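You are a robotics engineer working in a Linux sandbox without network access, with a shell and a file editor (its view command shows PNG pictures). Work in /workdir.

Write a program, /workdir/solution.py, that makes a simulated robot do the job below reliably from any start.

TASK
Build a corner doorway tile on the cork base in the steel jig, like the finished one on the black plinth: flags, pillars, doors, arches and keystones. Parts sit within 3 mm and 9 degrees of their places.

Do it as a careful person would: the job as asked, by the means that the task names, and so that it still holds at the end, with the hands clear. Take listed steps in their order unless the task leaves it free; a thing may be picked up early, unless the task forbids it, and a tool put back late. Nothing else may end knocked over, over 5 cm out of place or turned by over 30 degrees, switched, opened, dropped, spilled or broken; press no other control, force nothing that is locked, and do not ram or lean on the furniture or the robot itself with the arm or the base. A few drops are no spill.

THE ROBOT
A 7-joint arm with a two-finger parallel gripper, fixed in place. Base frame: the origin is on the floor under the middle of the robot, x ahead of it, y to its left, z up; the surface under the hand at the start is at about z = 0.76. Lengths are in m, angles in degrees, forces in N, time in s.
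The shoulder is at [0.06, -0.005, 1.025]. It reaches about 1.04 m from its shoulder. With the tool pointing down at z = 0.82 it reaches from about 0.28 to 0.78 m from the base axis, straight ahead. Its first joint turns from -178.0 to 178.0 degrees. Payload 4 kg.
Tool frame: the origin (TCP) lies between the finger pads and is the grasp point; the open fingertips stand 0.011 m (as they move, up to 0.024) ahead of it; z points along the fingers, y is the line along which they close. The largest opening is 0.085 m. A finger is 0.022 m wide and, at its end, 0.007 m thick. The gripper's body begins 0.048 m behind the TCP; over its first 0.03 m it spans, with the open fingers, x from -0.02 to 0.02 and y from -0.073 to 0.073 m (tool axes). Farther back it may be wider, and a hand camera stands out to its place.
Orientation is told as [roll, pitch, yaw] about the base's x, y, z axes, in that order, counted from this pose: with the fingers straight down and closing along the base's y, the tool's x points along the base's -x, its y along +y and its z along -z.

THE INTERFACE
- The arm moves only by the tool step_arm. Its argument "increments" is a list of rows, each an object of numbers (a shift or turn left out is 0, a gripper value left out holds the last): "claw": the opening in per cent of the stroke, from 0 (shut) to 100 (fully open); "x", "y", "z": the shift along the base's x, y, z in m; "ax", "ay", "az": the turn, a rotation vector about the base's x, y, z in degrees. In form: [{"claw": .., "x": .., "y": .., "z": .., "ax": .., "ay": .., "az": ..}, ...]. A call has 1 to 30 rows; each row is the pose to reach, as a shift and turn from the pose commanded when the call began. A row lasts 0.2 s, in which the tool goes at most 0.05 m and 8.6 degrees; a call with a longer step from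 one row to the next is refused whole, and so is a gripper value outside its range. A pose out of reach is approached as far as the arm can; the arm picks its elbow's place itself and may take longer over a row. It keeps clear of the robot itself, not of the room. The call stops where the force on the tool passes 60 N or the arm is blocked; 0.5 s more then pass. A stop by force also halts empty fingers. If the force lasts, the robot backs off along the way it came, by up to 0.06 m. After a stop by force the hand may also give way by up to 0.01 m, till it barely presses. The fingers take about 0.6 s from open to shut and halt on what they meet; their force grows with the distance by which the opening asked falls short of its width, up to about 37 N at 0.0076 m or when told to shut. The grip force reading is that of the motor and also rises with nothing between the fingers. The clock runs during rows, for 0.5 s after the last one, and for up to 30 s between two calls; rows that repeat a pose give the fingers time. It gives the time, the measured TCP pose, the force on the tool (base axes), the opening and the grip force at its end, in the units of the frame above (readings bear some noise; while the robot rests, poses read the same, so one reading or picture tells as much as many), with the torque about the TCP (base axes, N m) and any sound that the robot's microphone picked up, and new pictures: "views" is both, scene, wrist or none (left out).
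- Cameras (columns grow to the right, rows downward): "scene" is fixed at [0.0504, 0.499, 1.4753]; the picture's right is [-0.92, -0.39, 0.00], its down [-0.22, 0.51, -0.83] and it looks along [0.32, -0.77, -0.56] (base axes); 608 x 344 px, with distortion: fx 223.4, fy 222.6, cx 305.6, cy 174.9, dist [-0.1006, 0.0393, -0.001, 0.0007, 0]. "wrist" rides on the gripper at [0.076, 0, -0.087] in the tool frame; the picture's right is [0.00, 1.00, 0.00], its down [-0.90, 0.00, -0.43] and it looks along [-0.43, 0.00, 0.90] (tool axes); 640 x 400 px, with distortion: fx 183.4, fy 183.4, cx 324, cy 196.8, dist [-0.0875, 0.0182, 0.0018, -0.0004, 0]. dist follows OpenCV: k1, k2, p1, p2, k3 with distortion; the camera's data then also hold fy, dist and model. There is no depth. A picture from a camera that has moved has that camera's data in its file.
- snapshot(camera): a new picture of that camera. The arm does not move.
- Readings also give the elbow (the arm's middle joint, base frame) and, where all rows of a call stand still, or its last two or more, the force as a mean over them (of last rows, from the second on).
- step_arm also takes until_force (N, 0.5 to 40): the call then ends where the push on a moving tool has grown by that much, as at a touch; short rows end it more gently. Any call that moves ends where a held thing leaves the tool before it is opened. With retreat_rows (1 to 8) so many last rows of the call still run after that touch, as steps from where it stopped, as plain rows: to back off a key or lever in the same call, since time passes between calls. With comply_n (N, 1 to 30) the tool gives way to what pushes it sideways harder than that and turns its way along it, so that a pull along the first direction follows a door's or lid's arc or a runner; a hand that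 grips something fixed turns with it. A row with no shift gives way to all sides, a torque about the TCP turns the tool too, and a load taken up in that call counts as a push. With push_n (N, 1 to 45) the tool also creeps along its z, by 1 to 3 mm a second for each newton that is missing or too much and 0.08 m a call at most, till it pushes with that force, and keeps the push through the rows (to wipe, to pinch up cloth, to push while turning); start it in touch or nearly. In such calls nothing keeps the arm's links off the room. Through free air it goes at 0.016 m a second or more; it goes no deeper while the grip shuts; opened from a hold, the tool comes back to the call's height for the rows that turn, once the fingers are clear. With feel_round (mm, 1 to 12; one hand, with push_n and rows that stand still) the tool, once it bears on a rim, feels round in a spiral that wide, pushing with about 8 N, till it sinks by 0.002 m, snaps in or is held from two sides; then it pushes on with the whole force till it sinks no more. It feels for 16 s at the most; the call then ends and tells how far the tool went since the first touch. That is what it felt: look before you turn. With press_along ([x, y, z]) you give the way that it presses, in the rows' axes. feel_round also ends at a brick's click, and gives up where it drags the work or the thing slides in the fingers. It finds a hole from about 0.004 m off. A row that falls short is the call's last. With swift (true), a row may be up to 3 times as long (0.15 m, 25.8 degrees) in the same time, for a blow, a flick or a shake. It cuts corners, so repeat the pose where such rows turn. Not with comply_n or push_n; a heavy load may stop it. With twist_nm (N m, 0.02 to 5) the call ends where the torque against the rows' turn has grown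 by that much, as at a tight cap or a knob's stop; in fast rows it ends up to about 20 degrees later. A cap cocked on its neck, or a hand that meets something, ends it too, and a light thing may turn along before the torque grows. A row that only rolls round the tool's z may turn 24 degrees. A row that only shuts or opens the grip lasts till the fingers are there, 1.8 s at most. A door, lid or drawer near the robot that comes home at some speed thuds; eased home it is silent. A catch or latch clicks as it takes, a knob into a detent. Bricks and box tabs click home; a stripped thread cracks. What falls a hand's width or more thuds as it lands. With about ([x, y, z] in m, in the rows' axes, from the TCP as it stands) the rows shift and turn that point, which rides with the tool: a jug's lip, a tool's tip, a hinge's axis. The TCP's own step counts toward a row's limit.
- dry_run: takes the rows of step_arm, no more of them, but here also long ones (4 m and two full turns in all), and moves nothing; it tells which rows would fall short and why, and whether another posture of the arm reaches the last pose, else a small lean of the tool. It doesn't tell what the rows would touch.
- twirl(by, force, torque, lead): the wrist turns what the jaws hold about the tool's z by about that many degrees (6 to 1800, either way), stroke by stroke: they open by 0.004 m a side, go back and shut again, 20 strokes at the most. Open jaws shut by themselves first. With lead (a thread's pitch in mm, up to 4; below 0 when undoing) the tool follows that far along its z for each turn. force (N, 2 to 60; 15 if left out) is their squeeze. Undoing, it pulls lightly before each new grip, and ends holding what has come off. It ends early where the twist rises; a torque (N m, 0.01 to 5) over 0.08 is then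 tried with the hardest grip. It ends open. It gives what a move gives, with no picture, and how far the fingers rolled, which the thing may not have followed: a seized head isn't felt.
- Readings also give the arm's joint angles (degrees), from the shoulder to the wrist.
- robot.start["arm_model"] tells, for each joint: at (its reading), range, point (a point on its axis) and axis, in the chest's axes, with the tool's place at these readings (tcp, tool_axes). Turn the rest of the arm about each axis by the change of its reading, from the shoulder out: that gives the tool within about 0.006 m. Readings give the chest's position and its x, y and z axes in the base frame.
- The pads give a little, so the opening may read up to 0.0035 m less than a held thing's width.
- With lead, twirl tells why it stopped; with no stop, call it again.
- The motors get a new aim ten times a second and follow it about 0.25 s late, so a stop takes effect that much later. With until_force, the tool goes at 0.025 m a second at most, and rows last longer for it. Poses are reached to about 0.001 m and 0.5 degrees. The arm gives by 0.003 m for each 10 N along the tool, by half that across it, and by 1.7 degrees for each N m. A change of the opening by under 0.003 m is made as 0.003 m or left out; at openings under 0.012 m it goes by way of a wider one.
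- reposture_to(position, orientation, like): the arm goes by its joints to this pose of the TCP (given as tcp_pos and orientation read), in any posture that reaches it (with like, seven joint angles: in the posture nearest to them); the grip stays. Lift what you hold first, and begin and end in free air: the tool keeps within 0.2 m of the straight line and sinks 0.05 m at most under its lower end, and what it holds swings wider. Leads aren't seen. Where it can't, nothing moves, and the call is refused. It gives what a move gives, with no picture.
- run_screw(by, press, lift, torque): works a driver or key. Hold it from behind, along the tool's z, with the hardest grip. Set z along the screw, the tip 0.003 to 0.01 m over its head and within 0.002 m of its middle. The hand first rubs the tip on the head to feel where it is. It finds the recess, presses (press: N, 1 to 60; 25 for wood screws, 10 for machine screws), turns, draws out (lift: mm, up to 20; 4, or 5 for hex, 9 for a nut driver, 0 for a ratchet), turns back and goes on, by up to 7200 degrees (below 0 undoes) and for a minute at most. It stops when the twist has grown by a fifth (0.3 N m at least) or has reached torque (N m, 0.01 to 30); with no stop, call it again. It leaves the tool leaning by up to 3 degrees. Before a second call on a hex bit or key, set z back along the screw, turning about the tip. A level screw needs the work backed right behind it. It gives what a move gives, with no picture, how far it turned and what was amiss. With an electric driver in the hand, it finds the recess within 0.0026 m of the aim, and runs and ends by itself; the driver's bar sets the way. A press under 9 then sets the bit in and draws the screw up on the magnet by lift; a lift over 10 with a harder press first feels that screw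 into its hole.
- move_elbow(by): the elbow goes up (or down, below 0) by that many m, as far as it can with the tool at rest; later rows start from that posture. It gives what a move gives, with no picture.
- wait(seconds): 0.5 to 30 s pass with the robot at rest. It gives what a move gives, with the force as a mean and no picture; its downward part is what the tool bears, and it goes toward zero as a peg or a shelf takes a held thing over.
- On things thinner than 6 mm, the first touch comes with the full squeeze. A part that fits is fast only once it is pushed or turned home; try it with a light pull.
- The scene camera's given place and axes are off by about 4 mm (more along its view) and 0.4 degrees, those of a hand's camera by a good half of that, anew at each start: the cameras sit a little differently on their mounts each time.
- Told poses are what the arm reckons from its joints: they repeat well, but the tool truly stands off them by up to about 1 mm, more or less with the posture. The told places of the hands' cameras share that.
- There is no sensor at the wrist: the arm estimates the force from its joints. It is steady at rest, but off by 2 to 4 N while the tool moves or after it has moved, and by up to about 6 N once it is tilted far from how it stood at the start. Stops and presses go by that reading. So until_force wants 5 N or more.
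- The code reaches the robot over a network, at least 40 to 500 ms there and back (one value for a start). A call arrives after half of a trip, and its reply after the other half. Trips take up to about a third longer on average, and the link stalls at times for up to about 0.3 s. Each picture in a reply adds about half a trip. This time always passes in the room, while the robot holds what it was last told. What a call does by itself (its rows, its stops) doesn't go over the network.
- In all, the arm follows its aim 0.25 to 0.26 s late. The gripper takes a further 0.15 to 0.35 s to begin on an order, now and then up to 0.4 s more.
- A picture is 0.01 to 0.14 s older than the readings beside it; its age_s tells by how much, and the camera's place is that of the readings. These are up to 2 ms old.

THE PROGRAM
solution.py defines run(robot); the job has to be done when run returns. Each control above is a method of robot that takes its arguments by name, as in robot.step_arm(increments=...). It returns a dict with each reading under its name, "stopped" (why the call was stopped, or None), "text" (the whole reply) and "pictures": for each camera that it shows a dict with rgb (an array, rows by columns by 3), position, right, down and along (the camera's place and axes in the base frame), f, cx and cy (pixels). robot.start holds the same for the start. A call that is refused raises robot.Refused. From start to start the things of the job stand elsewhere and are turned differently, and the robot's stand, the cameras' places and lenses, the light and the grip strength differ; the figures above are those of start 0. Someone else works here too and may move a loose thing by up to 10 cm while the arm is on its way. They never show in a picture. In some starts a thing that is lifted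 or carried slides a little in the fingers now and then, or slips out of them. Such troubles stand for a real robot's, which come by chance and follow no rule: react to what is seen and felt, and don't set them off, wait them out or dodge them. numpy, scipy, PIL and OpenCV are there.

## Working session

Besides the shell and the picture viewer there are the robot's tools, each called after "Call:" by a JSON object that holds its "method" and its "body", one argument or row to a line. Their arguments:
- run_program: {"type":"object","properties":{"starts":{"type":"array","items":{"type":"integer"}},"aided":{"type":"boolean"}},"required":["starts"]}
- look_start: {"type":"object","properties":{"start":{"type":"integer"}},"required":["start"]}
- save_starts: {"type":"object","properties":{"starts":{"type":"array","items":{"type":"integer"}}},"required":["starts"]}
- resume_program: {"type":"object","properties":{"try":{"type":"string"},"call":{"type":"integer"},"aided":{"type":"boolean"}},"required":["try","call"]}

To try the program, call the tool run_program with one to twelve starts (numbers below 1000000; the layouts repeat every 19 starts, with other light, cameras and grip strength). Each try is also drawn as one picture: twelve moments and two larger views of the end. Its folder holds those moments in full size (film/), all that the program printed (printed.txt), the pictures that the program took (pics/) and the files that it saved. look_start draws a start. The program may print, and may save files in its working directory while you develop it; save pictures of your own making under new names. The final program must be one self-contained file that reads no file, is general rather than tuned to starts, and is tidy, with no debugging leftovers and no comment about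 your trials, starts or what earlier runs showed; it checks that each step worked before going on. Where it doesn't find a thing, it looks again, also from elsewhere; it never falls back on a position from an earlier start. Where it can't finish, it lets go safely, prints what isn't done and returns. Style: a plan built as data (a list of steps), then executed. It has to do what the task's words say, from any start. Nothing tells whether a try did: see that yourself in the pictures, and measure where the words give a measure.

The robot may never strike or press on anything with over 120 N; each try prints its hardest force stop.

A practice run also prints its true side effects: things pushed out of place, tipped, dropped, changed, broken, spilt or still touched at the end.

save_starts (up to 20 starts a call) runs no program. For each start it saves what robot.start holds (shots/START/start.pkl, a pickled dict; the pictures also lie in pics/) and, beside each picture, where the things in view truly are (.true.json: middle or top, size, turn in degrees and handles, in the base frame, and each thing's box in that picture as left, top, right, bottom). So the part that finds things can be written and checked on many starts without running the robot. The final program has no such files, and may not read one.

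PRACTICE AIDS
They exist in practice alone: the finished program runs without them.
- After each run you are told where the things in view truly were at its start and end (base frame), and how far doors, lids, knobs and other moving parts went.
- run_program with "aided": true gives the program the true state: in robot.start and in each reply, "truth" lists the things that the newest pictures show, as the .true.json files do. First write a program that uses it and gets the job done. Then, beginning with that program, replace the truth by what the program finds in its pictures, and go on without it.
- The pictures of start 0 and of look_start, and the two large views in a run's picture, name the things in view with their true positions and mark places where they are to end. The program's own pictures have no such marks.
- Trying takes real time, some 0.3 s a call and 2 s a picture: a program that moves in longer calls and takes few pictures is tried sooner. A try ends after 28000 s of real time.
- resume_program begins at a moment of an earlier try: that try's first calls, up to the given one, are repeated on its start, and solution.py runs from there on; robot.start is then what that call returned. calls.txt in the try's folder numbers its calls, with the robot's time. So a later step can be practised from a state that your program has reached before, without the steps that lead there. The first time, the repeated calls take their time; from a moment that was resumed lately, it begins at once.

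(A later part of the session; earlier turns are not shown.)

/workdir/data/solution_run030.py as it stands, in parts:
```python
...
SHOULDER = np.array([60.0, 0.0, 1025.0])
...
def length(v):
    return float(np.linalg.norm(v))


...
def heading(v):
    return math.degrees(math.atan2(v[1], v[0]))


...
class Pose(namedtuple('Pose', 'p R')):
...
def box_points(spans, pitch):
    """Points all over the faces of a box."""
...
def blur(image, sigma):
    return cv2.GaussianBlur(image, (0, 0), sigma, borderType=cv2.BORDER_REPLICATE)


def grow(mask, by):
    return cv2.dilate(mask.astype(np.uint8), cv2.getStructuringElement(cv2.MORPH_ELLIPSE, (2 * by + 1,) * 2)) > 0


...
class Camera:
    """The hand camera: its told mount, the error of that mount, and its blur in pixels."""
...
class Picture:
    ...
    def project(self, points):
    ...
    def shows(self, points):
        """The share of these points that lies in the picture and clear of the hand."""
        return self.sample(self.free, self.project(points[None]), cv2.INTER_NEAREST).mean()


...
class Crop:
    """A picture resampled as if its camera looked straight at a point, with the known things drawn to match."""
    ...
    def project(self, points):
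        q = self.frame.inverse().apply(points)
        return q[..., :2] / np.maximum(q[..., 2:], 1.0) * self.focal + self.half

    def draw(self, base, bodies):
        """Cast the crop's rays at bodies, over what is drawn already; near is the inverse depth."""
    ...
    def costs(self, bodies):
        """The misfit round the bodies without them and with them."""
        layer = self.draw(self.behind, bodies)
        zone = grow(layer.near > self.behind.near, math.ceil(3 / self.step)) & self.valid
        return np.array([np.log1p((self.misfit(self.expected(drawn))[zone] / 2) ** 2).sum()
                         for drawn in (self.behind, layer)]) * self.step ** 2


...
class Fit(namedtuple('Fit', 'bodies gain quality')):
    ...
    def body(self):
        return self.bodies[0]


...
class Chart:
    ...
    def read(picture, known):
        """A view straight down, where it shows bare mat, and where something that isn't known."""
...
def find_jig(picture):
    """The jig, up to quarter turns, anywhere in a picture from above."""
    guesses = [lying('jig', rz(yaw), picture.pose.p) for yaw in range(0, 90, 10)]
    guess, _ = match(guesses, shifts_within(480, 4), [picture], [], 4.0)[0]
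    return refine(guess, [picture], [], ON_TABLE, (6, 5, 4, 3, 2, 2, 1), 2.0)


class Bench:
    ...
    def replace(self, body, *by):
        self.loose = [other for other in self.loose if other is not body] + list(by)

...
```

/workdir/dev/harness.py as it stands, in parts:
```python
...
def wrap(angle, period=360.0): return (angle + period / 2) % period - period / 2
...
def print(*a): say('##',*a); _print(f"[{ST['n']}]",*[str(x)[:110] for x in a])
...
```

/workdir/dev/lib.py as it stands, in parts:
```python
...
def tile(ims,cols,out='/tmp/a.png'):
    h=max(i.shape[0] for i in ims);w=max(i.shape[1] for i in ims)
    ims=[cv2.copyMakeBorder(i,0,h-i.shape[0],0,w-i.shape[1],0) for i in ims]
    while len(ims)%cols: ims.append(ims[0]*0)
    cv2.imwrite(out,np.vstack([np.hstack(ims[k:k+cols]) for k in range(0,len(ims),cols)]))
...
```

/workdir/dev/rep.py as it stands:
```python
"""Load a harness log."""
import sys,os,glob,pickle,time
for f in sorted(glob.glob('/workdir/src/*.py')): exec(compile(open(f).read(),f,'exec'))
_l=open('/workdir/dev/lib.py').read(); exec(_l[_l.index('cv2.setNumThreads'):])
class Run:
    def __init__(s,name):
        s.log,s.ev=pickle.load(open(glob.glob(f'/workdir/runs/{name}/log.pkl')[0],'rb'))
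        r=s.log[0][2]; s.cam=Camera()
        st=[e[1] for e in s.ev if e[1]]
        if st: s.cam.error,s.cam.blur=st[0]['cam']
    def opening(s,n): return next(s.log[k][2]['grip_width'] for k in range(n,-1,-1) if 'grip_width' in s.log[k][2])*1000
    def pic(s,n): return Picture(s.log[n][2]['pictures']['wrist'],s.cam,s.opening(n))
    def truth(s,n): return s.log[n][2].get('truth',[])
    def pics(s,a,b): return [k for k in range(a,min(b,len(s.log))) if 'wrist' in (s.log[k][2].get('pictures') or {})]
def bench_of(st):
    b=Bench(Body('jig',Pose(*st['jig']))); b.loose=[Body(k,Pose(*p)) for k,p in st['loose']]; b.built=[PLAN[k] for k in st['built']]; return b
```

```bash
cd /workdir && sed -n 36,46p runs/031_start415/diag.txt | cut -c1-200; echo; for d in runs/02[1-5]_* runs/031_*; do awk -v d=${d:5} '/== /{name=$4" "$5" "$6} /hold CHANGED/{printf "%s %s |", d, name; sub(/.*CHANGED/,""); sub(/to seat.*truth d/,"td"); printf "%s", $0; getline a; getline b; getline c; s=a b c; printf " => %s%s%s%s\n", (s~/FEEL/?"FEEL ":""), (s~/regrasp/?"regrasp ":""), (s~/PRESS/?"PRESS ":""), (s~/##/?"!":"")}' $d/diag.txt; done | cut -c1-150
```

```text
[179 320s]   jig q 0.82 [ 0.2 -0.7  0.1] 0.0 z -0.1
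[179 320s]   hold same [0. 0.] 0.0 to seat [-0.1 -0.2 33.1] truth d [ 0.5 -0.3  1.3] yaw 0.2 tilt 0
[188 334s]   jig q 0.87 [-0.4  0.4 -0. ] -0.0 z -0.2
[188 334s]   sits corner flag q 0.84 [0. 0. 0.] 0.0 truth d [-0.1 -0.8  0.4] yaw 0.1 tilt 0
[190 336s] == corner pillar 0.1s at [  94. -106.   38.] r 472 up [0. 0. 1.] slack 7 direct lean 0
[196 346s]   examine q 0.74 moved [-0.5  0.3  0. ] 0.2 truth d [-0.2 -1.7  0.4] yaw -0.9 tilt 0
[199 352s]   took w 18.9 hold-nominal [ 0.   0.  -0.6]
[201 358s]   jig q 0.85 [ 1.2 -3.7  0.3] -4.1 z 0.1
[201 358s]   hold CHANGED [-3.2 18.7] -3.4 to seat [ 1.8  5.3 11.9] truth d [-0.6 -0.   0.4] yaw 0.7 tilt 3
[212 371s]   jig q 0.85 [ 0.1 -0.1 -0.3] -0.0 z -0.2
[212 371s]   sits corner pillar q 0.64 [0. 0. 0.] 0.0 truth d [-0.8 -0.5  0.6] yaw 0.2 tilt 0

022_start342 first jamb 0.1s | [-1.4 -0.7] -2.5 td [1.  0.5 0.4] yaw 0.0 tilt 0 => 
022_start342 second keystone 0.3s | [1.1 0.8] 3.8 td [ 0.9  1.3 -0.5] yaw 179.9 tilt 2 => 
022_start347 first arch 0.6s | [ 0.2 -0.6] 1.6 td [0.6 0.3 1.8] yaw 0.0 tilt 1 => 
022_start347 first keystone 0.1s | [0.2 1.4] 1.0 td [-0.  -0.3  1.2] yaw 177.9 tilt 77 => FEEL 
022_start347 first keystone 0.1s | [0.3 1.1] 1.1 td [-0.7  0.4  0.3] yaw 179.9 tilt 78 => FEEL 
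022_start347 first keystone 0.1s | [0.2 1.3] 0.9 td [-0.5 -0.4  1. ] yaw 178.2 tilt 77 => 
022_start347 first keystone 0.1s | [0.1 1.2] 0.3 td [-0.2  0.2  1.2] yaw -179.9 tilt 78 => 
022_start347 first keystone 0.1s | [0.4 1.1] 1.8 td [-0.6 -0.6 -0.3] yaw 178.8 tilt 78 => 
022_start347 first keystone 0.1s | [0.1 1.1] 0.6 td [-0.7 -0.9  0.4] yaw -179.1 tilt 78 => 
022_start347 first keystone 0.1s | [0.8 1. ] 3.4 td [-1.1  0.2 -0.1] yaw 179.0 tilt 78 => FEEL regrasp !
022_start347 first keystone 0.1s | [0.1 1.2] 0.3 td [-1.2 -0.4  0.7] yaw -179.9 tilt 78 => 
022_start347 first keystone 0.1s | [-0.2  1.4] -0.6 td [-0.9 -0.6  1. ] yaw 177.7 tilt 78 => 
022_start348 first jamb flag | [ 0.4 -1.1] 5.2 td [-1.3 -0.7 -0. ] yaw -0.0 tilt 0 => 
022_start348 corner pillar 0.1s | [-2.3  3.2] -2.4 td [-0.1 -0.7  1.5] yaw -0.1 tilt 3 => 
022_start348 second arch 0.1s | [1.5 9.6] 4.9 td [-1.6  5.5 -7.3] yaw -1.3 tilt 0 => FEEL !
022_start354 first jamb flag | [-0.2 -1.6] 0.3 td [-0.8 -0.6 -1. ] yaw -0.2 tilt 0 => 
022_start354 second keystone 0.4s | [ 0.8 -1.6] 3.2 td [-0.4  0.6 -1.4] yaw -179.9 tilt 0 => 
023_start380 second keystone 0.1s | [-1.1 -0.5] -4.7 td [ 0.8 -0.4  0.5] yaw -0.6 tilt 1 => 
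023_start381 first keystone 0.1s | [-1.3  2. ] -5.3 td [-1.9  0.2  2.7] yaw 179.9 tilt 0 => 
023_start383 corner pillar 0.1s | [-1.   4.1] -1.0 td [ 0.9 -1.4  2.2] yaw -0.6 tilt 1 => FEEL 
023_start384 corner pillar 0.1s | [-0.8  1.6] -0.8 td [ 0.2  0.  -0.2] yaw -0.0 tilt 1 => 
023_start385 inner flag 0.1s | [ 0.3 -2.2] 3.2 td [ 1.1  1.1 -1.7] yaw -0.2 tilt 0 => FEEL 
023_start385 second jamb flag | [ 0.  -1.4] 0.5 td [ 0.2  1.7 -0.1] yaw -0.1 tilt 0 => 
023_start385 first jamb 0.1s | [-1.8 -2.1] -3.2 td [ 1.4  0.1 -1.9] yaw -0.5 tilt 0 => FEEL 
023_start385 second jamb 0.1s | [-1.1 -2. ] -1.9 td [ 0.5  1.6 -1.8] yaw -0.8 tilt 0 => FEEL 
023_start385 first arch 0.1s | [ 0.5 -1.4] 1.7 td [-0.8  0.5 -0.9] yaw -0.1 tilt 1 => 
023_start385 first keystone 0.1s | [-1.4 -0. ] -5.9 td [0.3 0.3 0.9] yaw -0.8 tilt 1 => 
023_start385 second keystone 0.4s | [-0.8 -0.4] -1.1 td [0.5 0.9 0. ] yaw 180.0 tilt 0 => 
023_start385 second keystone 0.4s | [-2.2  0.3] -8.8 td [ 0.3 -0.2  2. ] yaw 0.6 tilt 0 => 
023_start386 first jamb flag | [ 0.2 -0.8] 2.9 td [0.4 1.  0.3] yaw -0.0 tilt 0 => 
023_start386 corner pillar 0.1s | [-20.3  21.3] -21.5 td [19.2  1.4 -2.4] yaw 0.1 tilt 8 => regrasp !
023_start387 first jamb flag | [ 0.3 -1.3] 3.0 td [-1.4  0.1  0.5] yaw -0.1 tilt 0 => FEEL 
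023_start389 second keystone 0.6s | [-0.3  1.7] -0.2 td [ 0.6 -0.5  2.2] yaw 0.9 tilt 1 => 
023_start390 first jamb flag | [ 0.3 -1.6] 3.5 td [ 0.6  1.2 -0.9] yaw -0.1 tilt 1 => FEEL 
023_start391 corner pillar 0.5s | [-0.4  2.4] 0.1 td [-0.3  0.3  2.5] yaw -0.6 tilt 0 => 
024_start392 corner flag 0.1s | [-0.5  1.7] -4.0 td [0.3 1.5 1.9] yaw -0.2 tilt 1 => FEEL 
024_start392 corner pillar 0.1s | [-0.6  1.2] -0.6 td [-1.1  0.3  1.3] yaw 0.3 tilt 0 => FEEL 
024_start392 second arch 0.1s | [0.1 1.1] 0.2 td [-1.2  0.8  1.5] yaw -0.0 tilt 0 => 
024_start393 first jamb flag | [0.2 1.8] 1.7 td [-0.2 -1.5  2.9] yaw 0.1 tilt 0 => regrasp !
024_start393 corner pillar 0.1s | [-1.8  1.2] -1.6 td [-0.5  0.4  1.9] yaw -0.3 tilt 0 => FEEL 
024_start393 second jamb 0.1s | [-0.4  2.4] -0.7 td [-0.4  0.1  1.4] yaw -0.0 tilt 1 => 
024_start393 first keystone 0.1s | [-0.8 -0.7] -1.1 td [-0.2  0.6 -0.7] yaw -0.3 tilt 0 => FEEL 
024_start394 corner flag 0.3s | [ 0.9 -2.6] -0.4 td [-0.   0.9 -1.9] yaw -1.0 tilt 0 => 
024_start394 first jamb 0.1s | [5.4 8.7] 9.9 td [-8.5 -0.2 -9. ] yaw -0.3 tilt 4 => regrasp !
024_start394 second arch 0.1s | [ 0.1 -1. ] 0.2 td [ 0.2  1.4 -0.2] yaw 0.3 tilt 1 => 
024_start394 second arch 0.1s | [-1.  -0.5] -3.9 td [0.2 0.5 0.3] yaw -0.0 tilt 0 => 
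024_start395 inner flag 0.1s | [ 0.1 -1.9] 2.2 td [-0.4  1.2 -1.8] yaw -0.1 tilt 0 => FEEL 
024_start395 second arch 0.1s | [ 0.4 -1.3] 1.5 td [-0.3  1.6 -0.8] yaw 0.3 tilt 0 => 
024_start396 corner flag 1.9s | [-0.5 -0.7] 0.1 td [-0.4 -1.2  0.1] yaw -0.0 tilt 0 => 
024_start396 second jamb 0.1s | [-0.5  1.5] -0.8 td [-0.8 -1.5  1.5] yaw -0.0 tilt 0 => FEEL 
024_start397 first jamb flag | [ 0.2 -0.9] 3.0 td [ 0.8 -0.2 -0.4] yaw 0.3 tilt 0 => FEEL 
024_start397 first arch 0.1s | [-1.1  0.4] -3.5 td [-0.6  0.  -0.1] yaw 0.3 tilt 2 => 
024_start397 first arch 0.1s | [-0.1 18.1] -0.5 td [ 0.5 -0.4  0.7] yaw 0.3 tilt 0 => 
024_start397 first arch 0.1s | [ 0.5 -1.4] 1.8 td [ 0.6  0.2 -0.2] yaw -179.3 tilt 0 => 
024_start399 second jamb 0.1s | [-0.3  1.4] -0.6 td [-0.4 -0.6  0.9] yaw -0.3 tilt 0 => 
024_start399 first arch 0.1s | [0.1 1.4] 0.5 td [-0.4 -0.9  1.2] yaw -0.1 tilt 1 => 
024_start399 second keystone 0.1s | [-1.  -0.4] -4.1 td [-0.  -0.4 -0.1] yaw -0.4 tilt 0 => 
024_start402 second jamb 0.1s | [-0.3  1.6] -0.5 td [ 0.4 -0.3  2. ] yaw -0.7 tilt 0 => 
024_start402 second arch 0.1s | [0.6 1. ] 1.8 td [-0.7  0.1  0.3] yaw 0.1 tilt 1 => 
024_start403 first jamb flag | [ 0.3 -1.3] 3.1 td [ 0.1 -0.7 -0.4] yaw -0.5 tilt 1 => FEEL 
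025_start404 corner flag 0.1s | [-0.5 -0.8] -0.8 td [-0.4  0.4  0.7] yaw -0.3 tilt 0 => 
025_start404 second jamb 0.8s | [ 1.9 -0.2] 0.9 td [-0.   0.7 -0.9] yaw 0.0 tilt 0 => 
025_start404 second jamb 0.8s | [-0.6  1.4] -1.1 td [-0.4  1.1  2. ] yaw 0.1 tilt 1 => FEEL 
025_start405 inner flag 0.1s | [ 0.1 -1.7] 1.2 td [-0.3  0.3 -0.5] yaw -0.0 tilt 0 => 
025_start405 first jamb flag | [-1.3 14.3] -31.1 td [-7.6 -3.1  2.6] yaw 4.2 tilt 102 => 
025_start405 second door 0.1s | [0.5 1.6] 0.7 td [-0.4 -0.2 -1.6] yaw -0.1 tilt 0 => FEEL 
025_start405 first keystone 0.3s | [ 1.6 -3. ] 0.3 td [-0.2  0.1 -2.2] yaw -0.1 tilt 1 => 
025_start406 corner pillar 0.1s | [-0.4  1.3] -0.4 td [ 0.1 -1.6  2.2] yaw -0.0 tilt 0 => FEEL 
025_start406 first jamb 0.1s | [ 0.9 19.9] 1.6 td [ 0.9 -0.7  4.2] yaw -0.1 tilt 4 => 
025_start407 second door 0.4s | [ 1.8 -0.9] 0.3 td [-0.   0.2 -1.5] yaw 179.8 tilt 0 => 
025_start407 second door 0.4s | [0.8 5.2] 1.0 td [ 0.6  0.1 -0.2] yaw 179.6 tilt 0 => 
025_start407 first arch 0.2s | [0.2 1. ] 0.5 td [0.1 0.9 1.8] yaw -0.5 tilt 0 => 
025_start407 first arch 0.2s | [ 2.6 -3.2] -4.6 td [ 2.3  1.9 -3.3] yaw -0.1 tilt 1 => 
025_start408 second jamb 0.6s | [1.  0.2] 0.7 td [-0.2  0.2  0.2] yaw -0.2 tilt 2 => 
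025_start408 second arch 0.1s | [-2.2 14.3] -7.1 td [ 3.8  8.9 -8.1] yaw 4.3 tilt 31 => FEEL 
025_start409 first jamb flag | [ 0.3 -1.5] 3.1 td [-0.7  0.6 -0.6] yaw -0.1 tilt 1 => FEEL 
025_start409 second jamb 0.1s | [-0.4  1.5] -0.7 td [-0.3 -1.2  1.6] yaw 0.1 tilt 0 => FEEL 
025_start410 second door 1.2s | [-0.7  0.3] -0.2 td [-1.2  0.   0.5] yaw -179.8 tilt 0 => 
025_start411 first arch 1.7s | [-2.2  2.8] -3.6 td [1.  1.5 4.6] yaw -0.3 tilt 1 => 
031_start415 corner pillar 0.1s | [-3.2 18.7] -3.4 td [-0.6 -0.   0.4] yaw 0.7 tilt 3 => 
031_start415 second keystone 0.1s | [-1.4 -0.4] -5.6 td [-0.  -1.   0.3] yaw -0.3 tilt 1 => 
031_start424 corner pillar 0.1s | [0.1 1.4] 0.1 td [ 1.4 -0.6  1.7] yaw -0.0 tilt 0 => 
031_start424 corner pillar 0.1s | [-1.1  1.8] -2.0 td [ 1.3 -1.1  1.9] yaw -0.1 tilt 0 => FEEL 
031_start424 second arch 0.1s | [0.5 1.2] 1.5 td [-0.  -0.6  1.3] yaw -0.7 tilt 0 => 
031_start425 second keystone 0.1s | [-0.8 -0.9] -3.4 td [ 0.1  0.  -0.1] yaw -1.1 tilt 1 => 
031_start427 first arch 0.1s | [0.1 1. ] 0.3 td [-0.3 -0.8  1.8] yaw 0.3 tilt 0 => 
031_start428 second jamb 0.1s | [ 0.4 20.6] 0.5 td [-0.5  0.7  1.9] yaw -0.0 tilt 6 => FEEL PRESS 
031_start428 second door 0.1s | [0.2 3. ] 0.3 td [-0.2 -1.   0.2] yaw -179.6 tilt 1 => 
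031_start428 second door 0.1s | [0.4 2.5] 1.3 td [ 0.7 -1.   1.7] yaw 0.2 tilt 0 => 
031_start429 corner pillar 0.4s | [-0.3  1.4] -0.0 td [ 0.4 -0.9  1.3] yaw 0.0 tilt 0 => 
031_start430 first jamb flag | [-0.3 -1. ] -0.8 td [-0.2  0.6  0.1] yaw 0.0 tilt 0 => 
031_start430 corner flag 0.2s | [-0.3 -1.2] -0.9 td [ 0.3  0.  -0. ] yaw -0.2 tilt 1 => 
031_start430 second arch 0.1s | [0.8 1.1] 2.6 td [0.6 0.9 0.3] yaw 0.0 tilt 2 => 
031_start432 corner pillar 0.1s | [ 1.  20.9] 0.9 td [-2.3 -0.4  1.7] yaw -0.1 tilt 2 => 
031_start432 second jamb 0.1s | [ 2.3 22.2] 4.3 td [-1.2 -0.   3.9] yaw -0.4 tilt 1 => 
031_start432 second jamb 0.1s | [-0.5  7.2] -0.6 td [0.5 0.9 3. ] yaw 179.9 tilt 1 => 
031_start432 second jamb 0.1s | [0.2 3.3] 0.3 td [-0.6  0.8  0.3] yaw 179.6 tilt 1 => 
031_start432 second arch 0.4s | [0.1 2. ] -4.3 td [-0.6  1.  -0.7] yaw 0.4 tilt 0 => 
031_start433 second keystone 0.5s | [ 0.8 -1.8] 3.1 td [ 0.9 -0.2 -1.4] yaw -179.3 tilt 0 => awk: fatal: cannot open file `runs/021_start342/diag.txt' for reading: No such file or directory
awk: fatal: cannot open file `runs/021_start344/diag.txt' for reading: No such file or directory
awk: fatal: cannot open file `runs/021_start347/diag.txt' for reading: No such file or directory
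awk: fatal: cannot open file `runs/021_start348/diag.txt' for reading: No such file or directory
awk: fatal: cannot open file `runs/021_start351/diag.txt' for reading: No such file or directory
awk: fatal: cannot open file `runs/021_start354/diag.txt' for reading: No such file or directory
```

```bash
cd /workdir && export OMP_NUM_THREADS=1 OPENBLAS_NUM_THREADS=1 && python3 - <<'E'
exec(open('dev/rep.py').read())
r=Run('031_start431'); ks=r.pics(1,30); print(ks)
st=r.ev[0][1]; print(Pose(*st['jig']).p,heading(Pose(*st['jig']).R[:,0]),st['loose'] and [k for k,_ in st['loose']])
ims=[cv2.resize(r.log[k][2]['pictures']['wrist']['rgb'][...,::-1],None,fx=.8,fy=.8) for k in ks[:9]]
tile(ims,3,'pics/a431.png')
E
```

```text
[3, 5, 7, 9, 11, 13, 15, 17, 19, 23, 25, 27, 29]
[ 299.51 -204.46  760.  ] -141.14195683413413 ['holder', 'door', 'door', 'arch']
```

View /workdir/pics/a431.png

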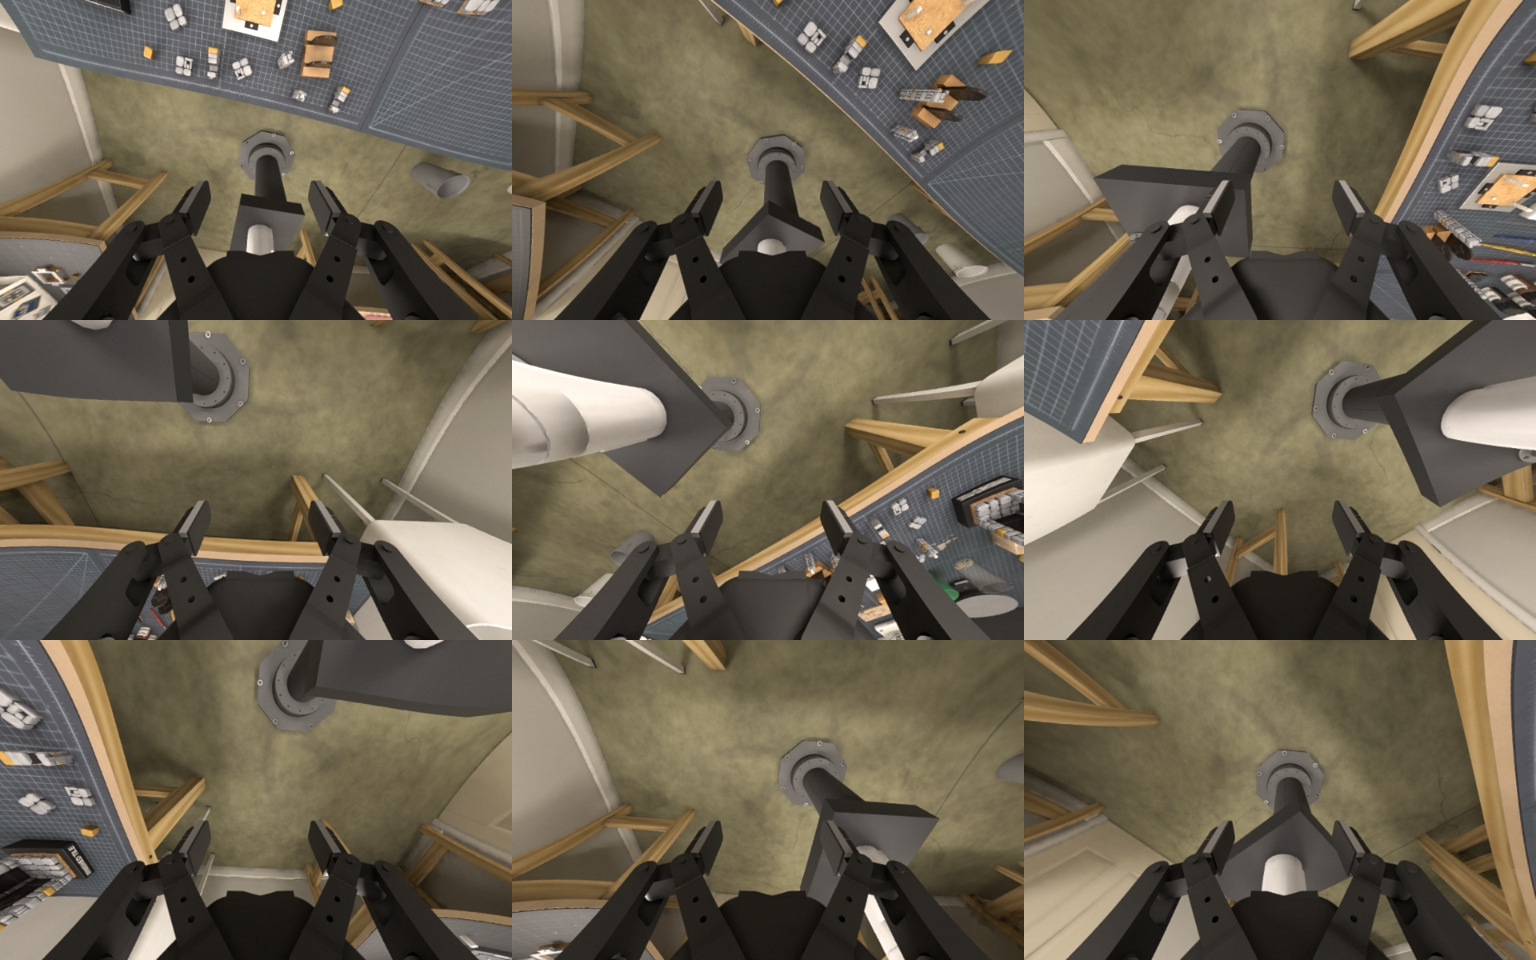

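```bash
cd /workdir && export OMP_NUM_THREADS=1 OPENBLAS_NUM_THREADS=1 && cat > dev/jigfind.py <<'E'
exec(open('/workdir/dev/rep.py').read())
def stats(f,p):
    b=f.body; crop=Crop(p,b.centre,b.shape.radius+12,2.0); layer=crop.draw(crop.behind,[b]); own=(layer.near>0)
    ring=grow(own,8)&~grow(own,2)&crop.valid
    br,wa=np.moveaxis(blur(crop.seen,.8),-1,0); bare=(np.abs(wa)<0.03+0.045*br)&(br<1.6)&(br>0.35)
    wo,wi=crop.costs([b]); area=(own&crop.valid).sum()*4
    return f'q {f.quality:.2f} g {f.gain:6.0f} res/area {wi/max(area,1):.2f} ring {bare[ring].mean():.2f} shown {p.shows(b.corners):.2f}'
for name in sys.argv[1:]:
    r=Run(name.split('/')[-1]); r.cam=Camera()
    T=[t for l in r.log[-14:] for t in l[2].get('truth') or [] if t['name']=='steel tile jig']; c=np.array(T[-1]['centre'])*1000
    out=[]
    for k in r.pics(1,30)[:2]:
        p=r.pic(k); f=find_jig(p); out.append(f'err {length((f.body.centre-c)[:2]):4.0f} '+stats(f,p))
    print(name[-12:],f'r {length((c-SHOULDER)[:2]):.0f} rel {wrap(heading(c-SHOULDER)-heading(1000*np.array(r.log[0][2]["tcp_pos"])-SHOULDER)):4.0f}',' | '.join(out),flush=True)
E
sed -i 's/^class Run:/def wrap(angle, period=360.0): return (angle + period \/ 2) % period - period \/ 2\nclass Run:/' dev/rep.py
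(python3 dev/jigfind.py runs/031_* runs/025_* > /tmp/j1.txt 2>&1 &) ; python3 dev/jigfind.py runs/023_* runs/024_* > /tmp/j2.txt 2>&1; sleep 5; cat /tmp/j1.txt /tmp/j2.txt | cut -c1-170
```

```text
031_start415 r 601 rel   32 err    7 q 0.90 g  20052 res/area 0.21 ring 1.00 shown 1.00 | err    6 q 0.92 g  24746 res/area 0.15 ring 1.00 shown 1.00
031_start422 r 539 rel   20 err    3 q 0.93 g  22776 res/area 0.13 ring 1.00 shown 1.00 | err    2 q 0.90 g  22958 res/area 0.18 ring 1.00 shown 1.00
031_start424 r 565 rel  -20 err    7 q 0.92 g  21142 res/area 0.16 ring 0.96 shown 1.00 | err    5 q 0.92 g  23832 res/area 0.16 ring 1.00 shown 1.00
031_start425 r 549 rel  -29 err    4 q 0.87 g  22211 res/area 0.28 ring 1.00 shown 1.00 | err    4 q 0.84 g  26690 res/area 0.37 ring 1.00 shown 1.00
031_start426 r 538 rel   17 err    4 q 0.92 g  25482 res/area 0.18 ring 1.00 shown 1.00 | err    3 q 0.91 g  26065 res/area 0.19 ring 1.00 shown 1.00
031_start427 r 597 rel   26 err    0 q 0.89 g  21829 res/area 0.23 ring 0.98 shown 1.00 | err    1 q 0.91 g  25532 res/area 0.20 ring 1.00 shown 1.00
031_start428 r 549 rel  -29 err    1 q 0.92 g  21395 res/area 0.16 ring 1.00 shown 1.00 | err    1 q 0.93 g  25799 res/area 0.14 ring 1.00 shown 1.00
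031_start429 r 588 rel   29 err    3 q 0.89 g  21237 res/area 0.23 ring 1.00 shown 1.00 | err    4 q 0.89 g  26535 res/area 0.25 ring 1.00 shown 1.00
031_start430 r 440 rel   47 err    5 q 0.85 g  18773 res/area 0.31 ring 0.99 shown 1.00 | err    4 q 0.89 g  27095 res/area 0.24 ring 1.00 shown 1.00
031_start431 r 694 rel    1 err  293 q 0.60 g  14258 res/area 0.77 ring 0.27 shown 1.00 | err  479 q 0.59 g  12895 res/area 0.75 ring 0.00 shown 1.00
031_start432 r 549 rel  -56 err    3 q 0.86 g  14347 res/area 0.27 ring 0.98 shown 1.00 | err    3 q 0.91 g  23070 res/area 0.16 ring 1.00 shown 1.00
031_start433 r 588 rel   23 err    1 q 0.91 g  21474 res/area 0.17 ring 1.00 shown 1.00 | err    0 q 0.88 g  22261 res/area 0.23 ring 1.00 shown 1.00
025_start404 r 565 rel  -40 err    4 q 0.88 g  19123 res/area 0.25 ring 1.00 shown 1.00 | err    1 q 0.90 g  26132 res/area 0.22 ring 1.00 shown 1.00
025_start405 r 565 rel   39 err    3 q 0.85 g  18698 res/area 0.32 ring 0.98 shown 1.00 | err    1 q 0.85 g  26747 res/area 0.35 ring 1.00 shown 1.00
025_start406 r 549 rel   -7 err    2 q 0.84 g  18355 res/area 0.26 ring 1.00 shown 1.00 | err    2 q 0.88 g  19937 res/area 0.21 ring 1.00 shown 1.00
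025_start407 r 539 rel  -24 err    1 q 0.91 g  23330 res/area 0.19 ring 1.00 shown 1.00 | err    2 q 0.89 g  25647 res/area 0.24 ring 1.00 shown 1.00
025_start408 r 598 rel   35 err    5 q 0.89 g  19276 res/area 0.21 ring 0.96 shown 1.00 | err    2 q 0.93 g  26147 res/area 0.16 ring 1.00 shown 1.00
025_start409 r 549 rel  -51 err    2 q 0.87 g  16601 res/area 0.26 ring 0.93 shown 1.00 | err    4 q 0.92 g  25850 res/area 0.18 ring 1.00 shown 1.00
025_start410 r 588 rel  -23 err    2 q 0.89 g  23458 res/area 0.25 ring 1.00 shown 1.00 | err    3 q 0.89 g  25721 res/area 0.25 ring 1.00 shown 1.00
025_start411 r 440 rel   43 err    2 q 0.90 g  18793 res/area 0.20 ring 0.99 shown 1.00 | err    3 q 0.93 g  25884 res/area 0.15 ring 1.00 shown 1.00
023_start380 r 548 rel  -30 err    4 q 0.90 g  20908 res/area 0.21 ring 1.00 shown 1.00 | err    3 q 0.87 g  23201 res/area 0.29 ring 1.00 shown 1.00
023_start381 r 548 rel  -44 err    6 q 0.89 g  18173 res/area 0.23 ring 1.00 shown 1.00 | err    4 q 0.92 g  26787 res/area 0.18 ring 1.00 shown 1.00
023_start382 r 528 rel  -18 err    4 q 0.87 g  21998 res/area 0.26 ring 1.00 shown 1.00 | err    4 q 0.83 g  22551 res/area 0.35 ring 1.00 shown 1.00
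023_start383 r 484 rel   12 err    2 q 0.91 g  24149 res/area 0.18 ring 1.00 shown 1.00 | err    1 q 0.89 g  24166 res/area 0.21 ring 1.00 shown 1.00
023_start384 r 538 rel   -4 err    3 q 0.93 g  25958 res/area 0.15 ring 1.00 shown 1.00 | err    3 q 0.92 g  26818 res/area 0.18 ring 1.00 shown 1.00
023_start385 r 565 rel   26 err    5 q 0.91 g  21581 res/area 0.18 ring 1.00 shown 1.00 | err    4 q 0.90 g  24383 res/area 0.20 ring 1.00 shown 1.00
023_start386 r 565 rel  -14 err    1 q 0.91 g  23945 res/area 0.19 ring 0.99 shown 1.00 | err    1 q 0.92 g  24969 res/area 0.17 ring 1.00 shown 1.00
023_start387 r 549 rel    5 err    5 q 0.86 g  24987 res/area 0.30 ring 1.00 shown 1.00 | err    4 q 0.83 g  24334 res/area 0.37 ring 1.00 shown 1.00
023_start388 r 539 rel   20 err    2 q 0.90 g  25027 res/area 0.22 ring 1.00 shown 1.00 | err    2 q 0.89 g  26461 res/area 0.25 ring 1.00 shown 1.00
023_start389 r 597 rel  -19 err    2 q 0.92 g  24062 res/area 0.18 ring 1.00 shown 1.00 | err    2 q 0.93 g  26696 res/area 0.16 ring 1.00 shown 1.00
023_start390 r 549 rel   36 err    4 q 0.89 g  19589 res/area 0.24 ring 1.00 shown 1.00 | err    2 q 0.91 g  27341 res/area 0.21 ring 1.00 shown 1.00
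023_start391 r 588 rel   41 err    6 q 0.88 g  17809 res/area 0.25 ring 1.00 shown 1.00 | err    3 q 0.91 g  24730 res/area 0.19 ring 1.00 shown 1.00
024_start392 r 440 rel   17 err    4 q 0.92 g  24252 res/area 0.16 ring 1.00 shown 1.00 | err    3 q 0.92 g  25497 res/area 0.16 ring 1.00 shown 1.00
024_start393 r 694 rel  -35 err    9 q 0.87 g  17986 res/area 0.28 ring 1.00 shown 1.00 | err    2 q 0.89 g  24121 res/area 0.22 ring 1.00 shown 1.00
024_start394 r 549 rel    4 err    5 q 0.82 g  18212 res/area 0.30 ring 1.00 shown 1.00 | err    4 q 0.86 g  20228 res/area 0.25 ring 1.00 shown 1.00
024_start395 r 588 rel  -47 err   10 q 0.84 g  14336 res/area 0.28 ring 0.94 shown 1.00 | err    4 q 0.85 g  20167 res/area 0.27 ring 1.00 shown 1.00
024_start396 r 597 rel   30 err    1 q 0.89 g  20585 res/area 0.21 ring 1.00 shown 1.00 | err    2 q 0.92 g  25229 res/area 0.17 ring 1.00 shown 1.00
024_start397 r 519 rel   35 err    4 q 0.90 g  20348 res/area 0.22 ring 1.00 shown 1.00 | err    1 q 0.93 g  26372 res/area 0.15 ring 1.00 shown 1.00
024_start398 r 515 rel  -51 err    1 q 0.87 g  17665 res/area 0.28 ring 0.99 shown 1.00 | err    2 q 0.91 g  27432 res/area 0.20 ring 1.00 shown 1.00
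024_start399 r 548 rel   19 err    3 q 0.87 g  24357 res/area 0.28 ring 1.00 shown 1.00 | err    3 q 0.89 g  26713 res/area 0.23 ring 1.00 shown 1.00
024_start400 r 548 rel  -47 err    2 q 0.88 g  18235 res/area 0.24 ring 1.00 shown 1.00 | err    3 q 0.89 g  26339 res/area 0.24 ring 1.00 shown 1.00
024_start401 r 528 rel   21 err    6 q 0.92 g  23988 res/area 0.16 ring 0.99 shown 1.00 | err    6 q 0.91 g  25404 res/area 0.19 ring 1.00 shown 1.00
024_start402 r 484 rel  -61 err    2 q 0.89 g  15307 res/area 0.21 ring 1.00 shown 0.94 | err    1 q 0.91 g  26038 res/area 0.18 ring 1.00 shown 1.00
024_start403 r 539 rel  -27 err    2 q 0.88 g  22842 res/area 0.27 ring 1.00 shown 1.00 | err    1 q 0.90 g  27105 res/area 0.22 ring 1.00 shown 1.00
```

```bash
cd /workdir && export OMP_NUM_THREADS=1 OPENBLAS_NUM_THREADS=1 && python3 - <<'E'
s=open('dev/jigfind.py').read()
s=s.replace("p=r.pic(k); f=find_jig(p);","p=r.pic(k); cv2.fillConvexPoly(p.free,cv2.convexHull(np.int32(p.project(box_points([(c[0]-80,c[0]+80),(c[1]-80,c[1]+80),(760,780)],20)))),0); f=find_jig(p);")
s=s.replace("r.pics(1,30)[:2]","r.pics(1,30)[:2]")
open('dev/jigfind2.py','w').write(s)
E
(python3 dev/jigfind2.py runs/031_* runs/025_* > /tmp/j1.txt 2>&1 &) ; python3 dev/jigfind2.py runs/023_* runs/024_* > /tmp/j2.txt 2>&1; sleep 5; cat /tmp/j1.txt /tmp/j2.txt | tr '|' '\n' | grep -o "err.*" | awk '{print $4*$10, $0}' | sort -rn | head -14
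```

```text
0.4508 err  231 q 0.46 g   7019 res/area 0.78 ring 0.98 shown 1.00 
0.4018 err  240 q 0.41 g   6602 res/area 0.85 ring 0.98 shown 1.00
0.396 err  286 q 0.40 g   6056 res/area 0.85 ring 0.99 shown 1.00
0.3861 err  230 q 0.39 g   6296 res/area 0.89 ring 0.99 shown 1.00
0.369 err  268 q 0.41 g   6756 res/area 0.87 ring 0.90 shown 1.00
0.3478 err  208 q 0.37 g   6422 res/area 0.91 ring 0.94 shown 1.00
0.3422 err  241 q 0.58 g   9542 res/area 0.69 ring 0.59 shown 0.86
0.342 err  211 q 0.36 g   5982 res/area 0.90 ring 0.95 shown 1.00
0.3306 err  240 q 0.57 g   9422 res/area 0.69 ring 0.58 shown 0.81
0.3248 err  243 q 0.56 g   9317 res/area 0.71 ring 0.58 shown 0.79
0.3192 err  244 q 0.57 g   9200 res/area 0.67 ring 0.56 shown 0.93
0.3185 err  221 q 0.35 g   6033 res/area 0.97 ring 0.91 shown 1.00
0.3135 err  248 q 0.57 g   8621 res/area 0.67 ring 0.55 shown 0.87
0.3025 err  243 q 0.55 g   8931 res/area 0.70 ring 0.55 shown 0.85
```

```bash
cd /workdir && cat dev/drops2.py; cat dev/chooses.py | head -40; cat dev/plantest.py | head -30; ls data | head -30
```

```text
# ======== dev: let parts fall on purpose
LIMIT.update(surveys=12,real=4200)
_carry=Job.carry
def carry(job,goal,margin=12):
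    if 'rng' not in ST:
        ST['rng']=np.random.default_rng(int(abs(LOG[0][2]['tcp_pos'][0]*1e4)+abs(LOG[0][2]['pictures']['wrist']['f']*100)))
        g=ST['rng']; ST['drops']={int(g.choice(c)) for c in g.permutation(np.array(([0,1,2,3],[4,5,6],[7,8],[9,10],[11,12]),object))[:4]}; say('drops',ST['drops'])
    k=PLAN.index(job.left_to_do()[0])
    if k not in ST['drops'] or length((goal.p-job.arm.pose.p)[:2])<40 or length((goal.p-job.bench.jig.centre)[:2])>60: return _carry(job,goal,margin)
    ST['drops'].remove(k); robot=job.arm.robot; real=robot.step_arm
    def step_arm(increments):
        if length((job.arm.pose.p+1000*np.array([increments[-1][a] for a in 'xyz'])-goal.p)[:2])>3: return real(increments=increments)
        del robot.step_arm
        i=max(1,len(increments)-1-int(ST['rng'].integers(0,5))); rows=[dict(r) for r in increments[:i+3]]; rows[min(i,len(rows)-1)]['claw']=(job.arm.opening+7)/.85
        r=real(increments=rows); say('DROP',job.held.kind,'row',i,'of',len(increments),'at',job.bench.jig.pose.inverse().apply(np.array(r['tcp_pos'])*1000).round())
        return dict(real(increments=[{'claw':0}]),stopped='DROP TEST')
    robot.step_arm=step_arm
    _carry(job,goal,margin)
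Job.carry=carry
"""chooses.py RUNS: plan every step on the first survey's findings"""
LIB=1; exec(open('/workdir/dev/resurvey.py').read())
for name in sys.argv[1:]:
    R=Run(name); S,first,pics,b=start(R); b0=bench_of(S[0]); b0.chart=b.chart; b0.find_doors(pics); b0.chart.carve(pics,b0.bodies())
    job=Job.__new__(Job); job.bench=b0; job.failed=[]; job.frame=b0.jig.pose; out=[]
    for k,step in enumerate(PLAN):
        for n in range(4):
            try: t0=time.time(); known,p,g,target=job.choose(sorted((x for x in b0.loose if x.kind==step.kind),key=lambda x:length(x.centre-b0.jig.centre)),seating_grasps(step,b0.seat(step),b0.jig.centre,Terrain(b0.chart,b0.bodies(),4,12)))
            except (Stuck,Surprise) as e: out.append(f'{k}:STUCK {e}'); break
            tool=p.pose@g.tool; gap=Terrain(b0.chart,b0.bodies(but=known),0).gap(tool.apply(hand_points(round(g.opening))))
            lean=angle_between(tool.R[:,2],-UP)
            if target is not None or g.slack<7 or gap<0 or lean>1: out.append(f"{k}:{'direct' if target is None else 'turn'}{lean:.0f} {time.time()-t0:.0f}s q4 {posture(b0.seat(step).pose@g.tool)[3]:.0f} s{g.slack} gap {gap:.0f} at {b0.jig.pose.inverse().apply(p.centre).round()[:2]}")
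            b0.replace(known,*([target] if target else []))
            if target is None: break
        b0.built.append(step)
    print(name,int(name[-3:])%19,*out,sep=' | ',flush=True)
"""plantest.py RUN: chains of regrasps from random lying poses."""
LIB=1
exec(open('/workdir/dev/resurvey.py').read())
R=Run(sys.argv[1]); S,first,pics,b=start(R); b0=bench_of(S[0]); b0.chart=b.chart; b0.chart.carve(pics,b0.bodies())
job=Job.__new__(Job); job.bench=b0; job.failed=[]; rng=np.random.default_rng(int(sys.argv[2])); base=list(b0.loose)
for step in [PLAN[k] for k in (0,3,4,5,7,9,11)]:
  for up in SHAPES[step.kind].rests:
    b0.loose=[x for x in base if x.kind!=step.kind]; b0.built=PLAN[:PLAN.index(step)]
    T=Terrain(b0.chart,b0.bodies(),0)
    while True:
        part=lying(step.kind,rz(rng.uniform(0,360))@aligning(up,UP),b0.jig.centre+rng.normal(0,130,3))
        if T.gap(part.pose.apply(part.shape.skin))>-.6 and b0.chart.table[b0.chart.cells(part.centre)]: break
    line=f"{step.kind} up {up.round(1)} at {b0.jig.pose.inverse().apply(part.centre).round()[:2]} r {length((part.centre-SHOULDER)[:2]):.0f}:"; t=time.time()
    b0.loose.append(part)
    for n in range(6):
        try: known,p,g,target=job.choose(step)
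        except Stuck: line+=' STUCK'; break
        if target is None: line+=f' seat({g.slack})'; break
        a,c=p.pose@g.tool,target.pose@g.tool
        line+=f" [{angle_between(a.R[:,2],-UP):.0f}/{angle_between(c.R[:,2],-UP):.0f} w{g.width:.0f} s{g.slack} -> {target.pose.R[2].round(1)}]"
        b0.replace(known,target)
    print(line,f'{time.time()-t:.0f}s',flush=True)
end030.txt
holds_015.pkl
more_arch_lying.pkl
more_door_014.pkl
more_door_hand.pkl
more_holed flag_015e.pkl
more_holed flag_hand.pkl
more_jamb_hand.pkl
more_jamb_lying.pkl
more_pillar_hand.pkl
more_pillar_lying.pkl
more_plain flag_hand.pkl
obs_arch.pkl
obs_door.pkl
obs_holder.pkl
obs_holed flag.pkl
obs_jamb.pkl
obs_keystone.pkl
obs_pillar.pkl
obs_plain flag.pkl
poses_arch.pkl
poses_door.pkl
poses_holed flag.pkl
poses_jamb.pkl
poses_keystone.pkl
poses_pillar.pkl
poses_plain flag.pkl
solution_run030.py
tex_arch.pkl
tex_door.pkl
```

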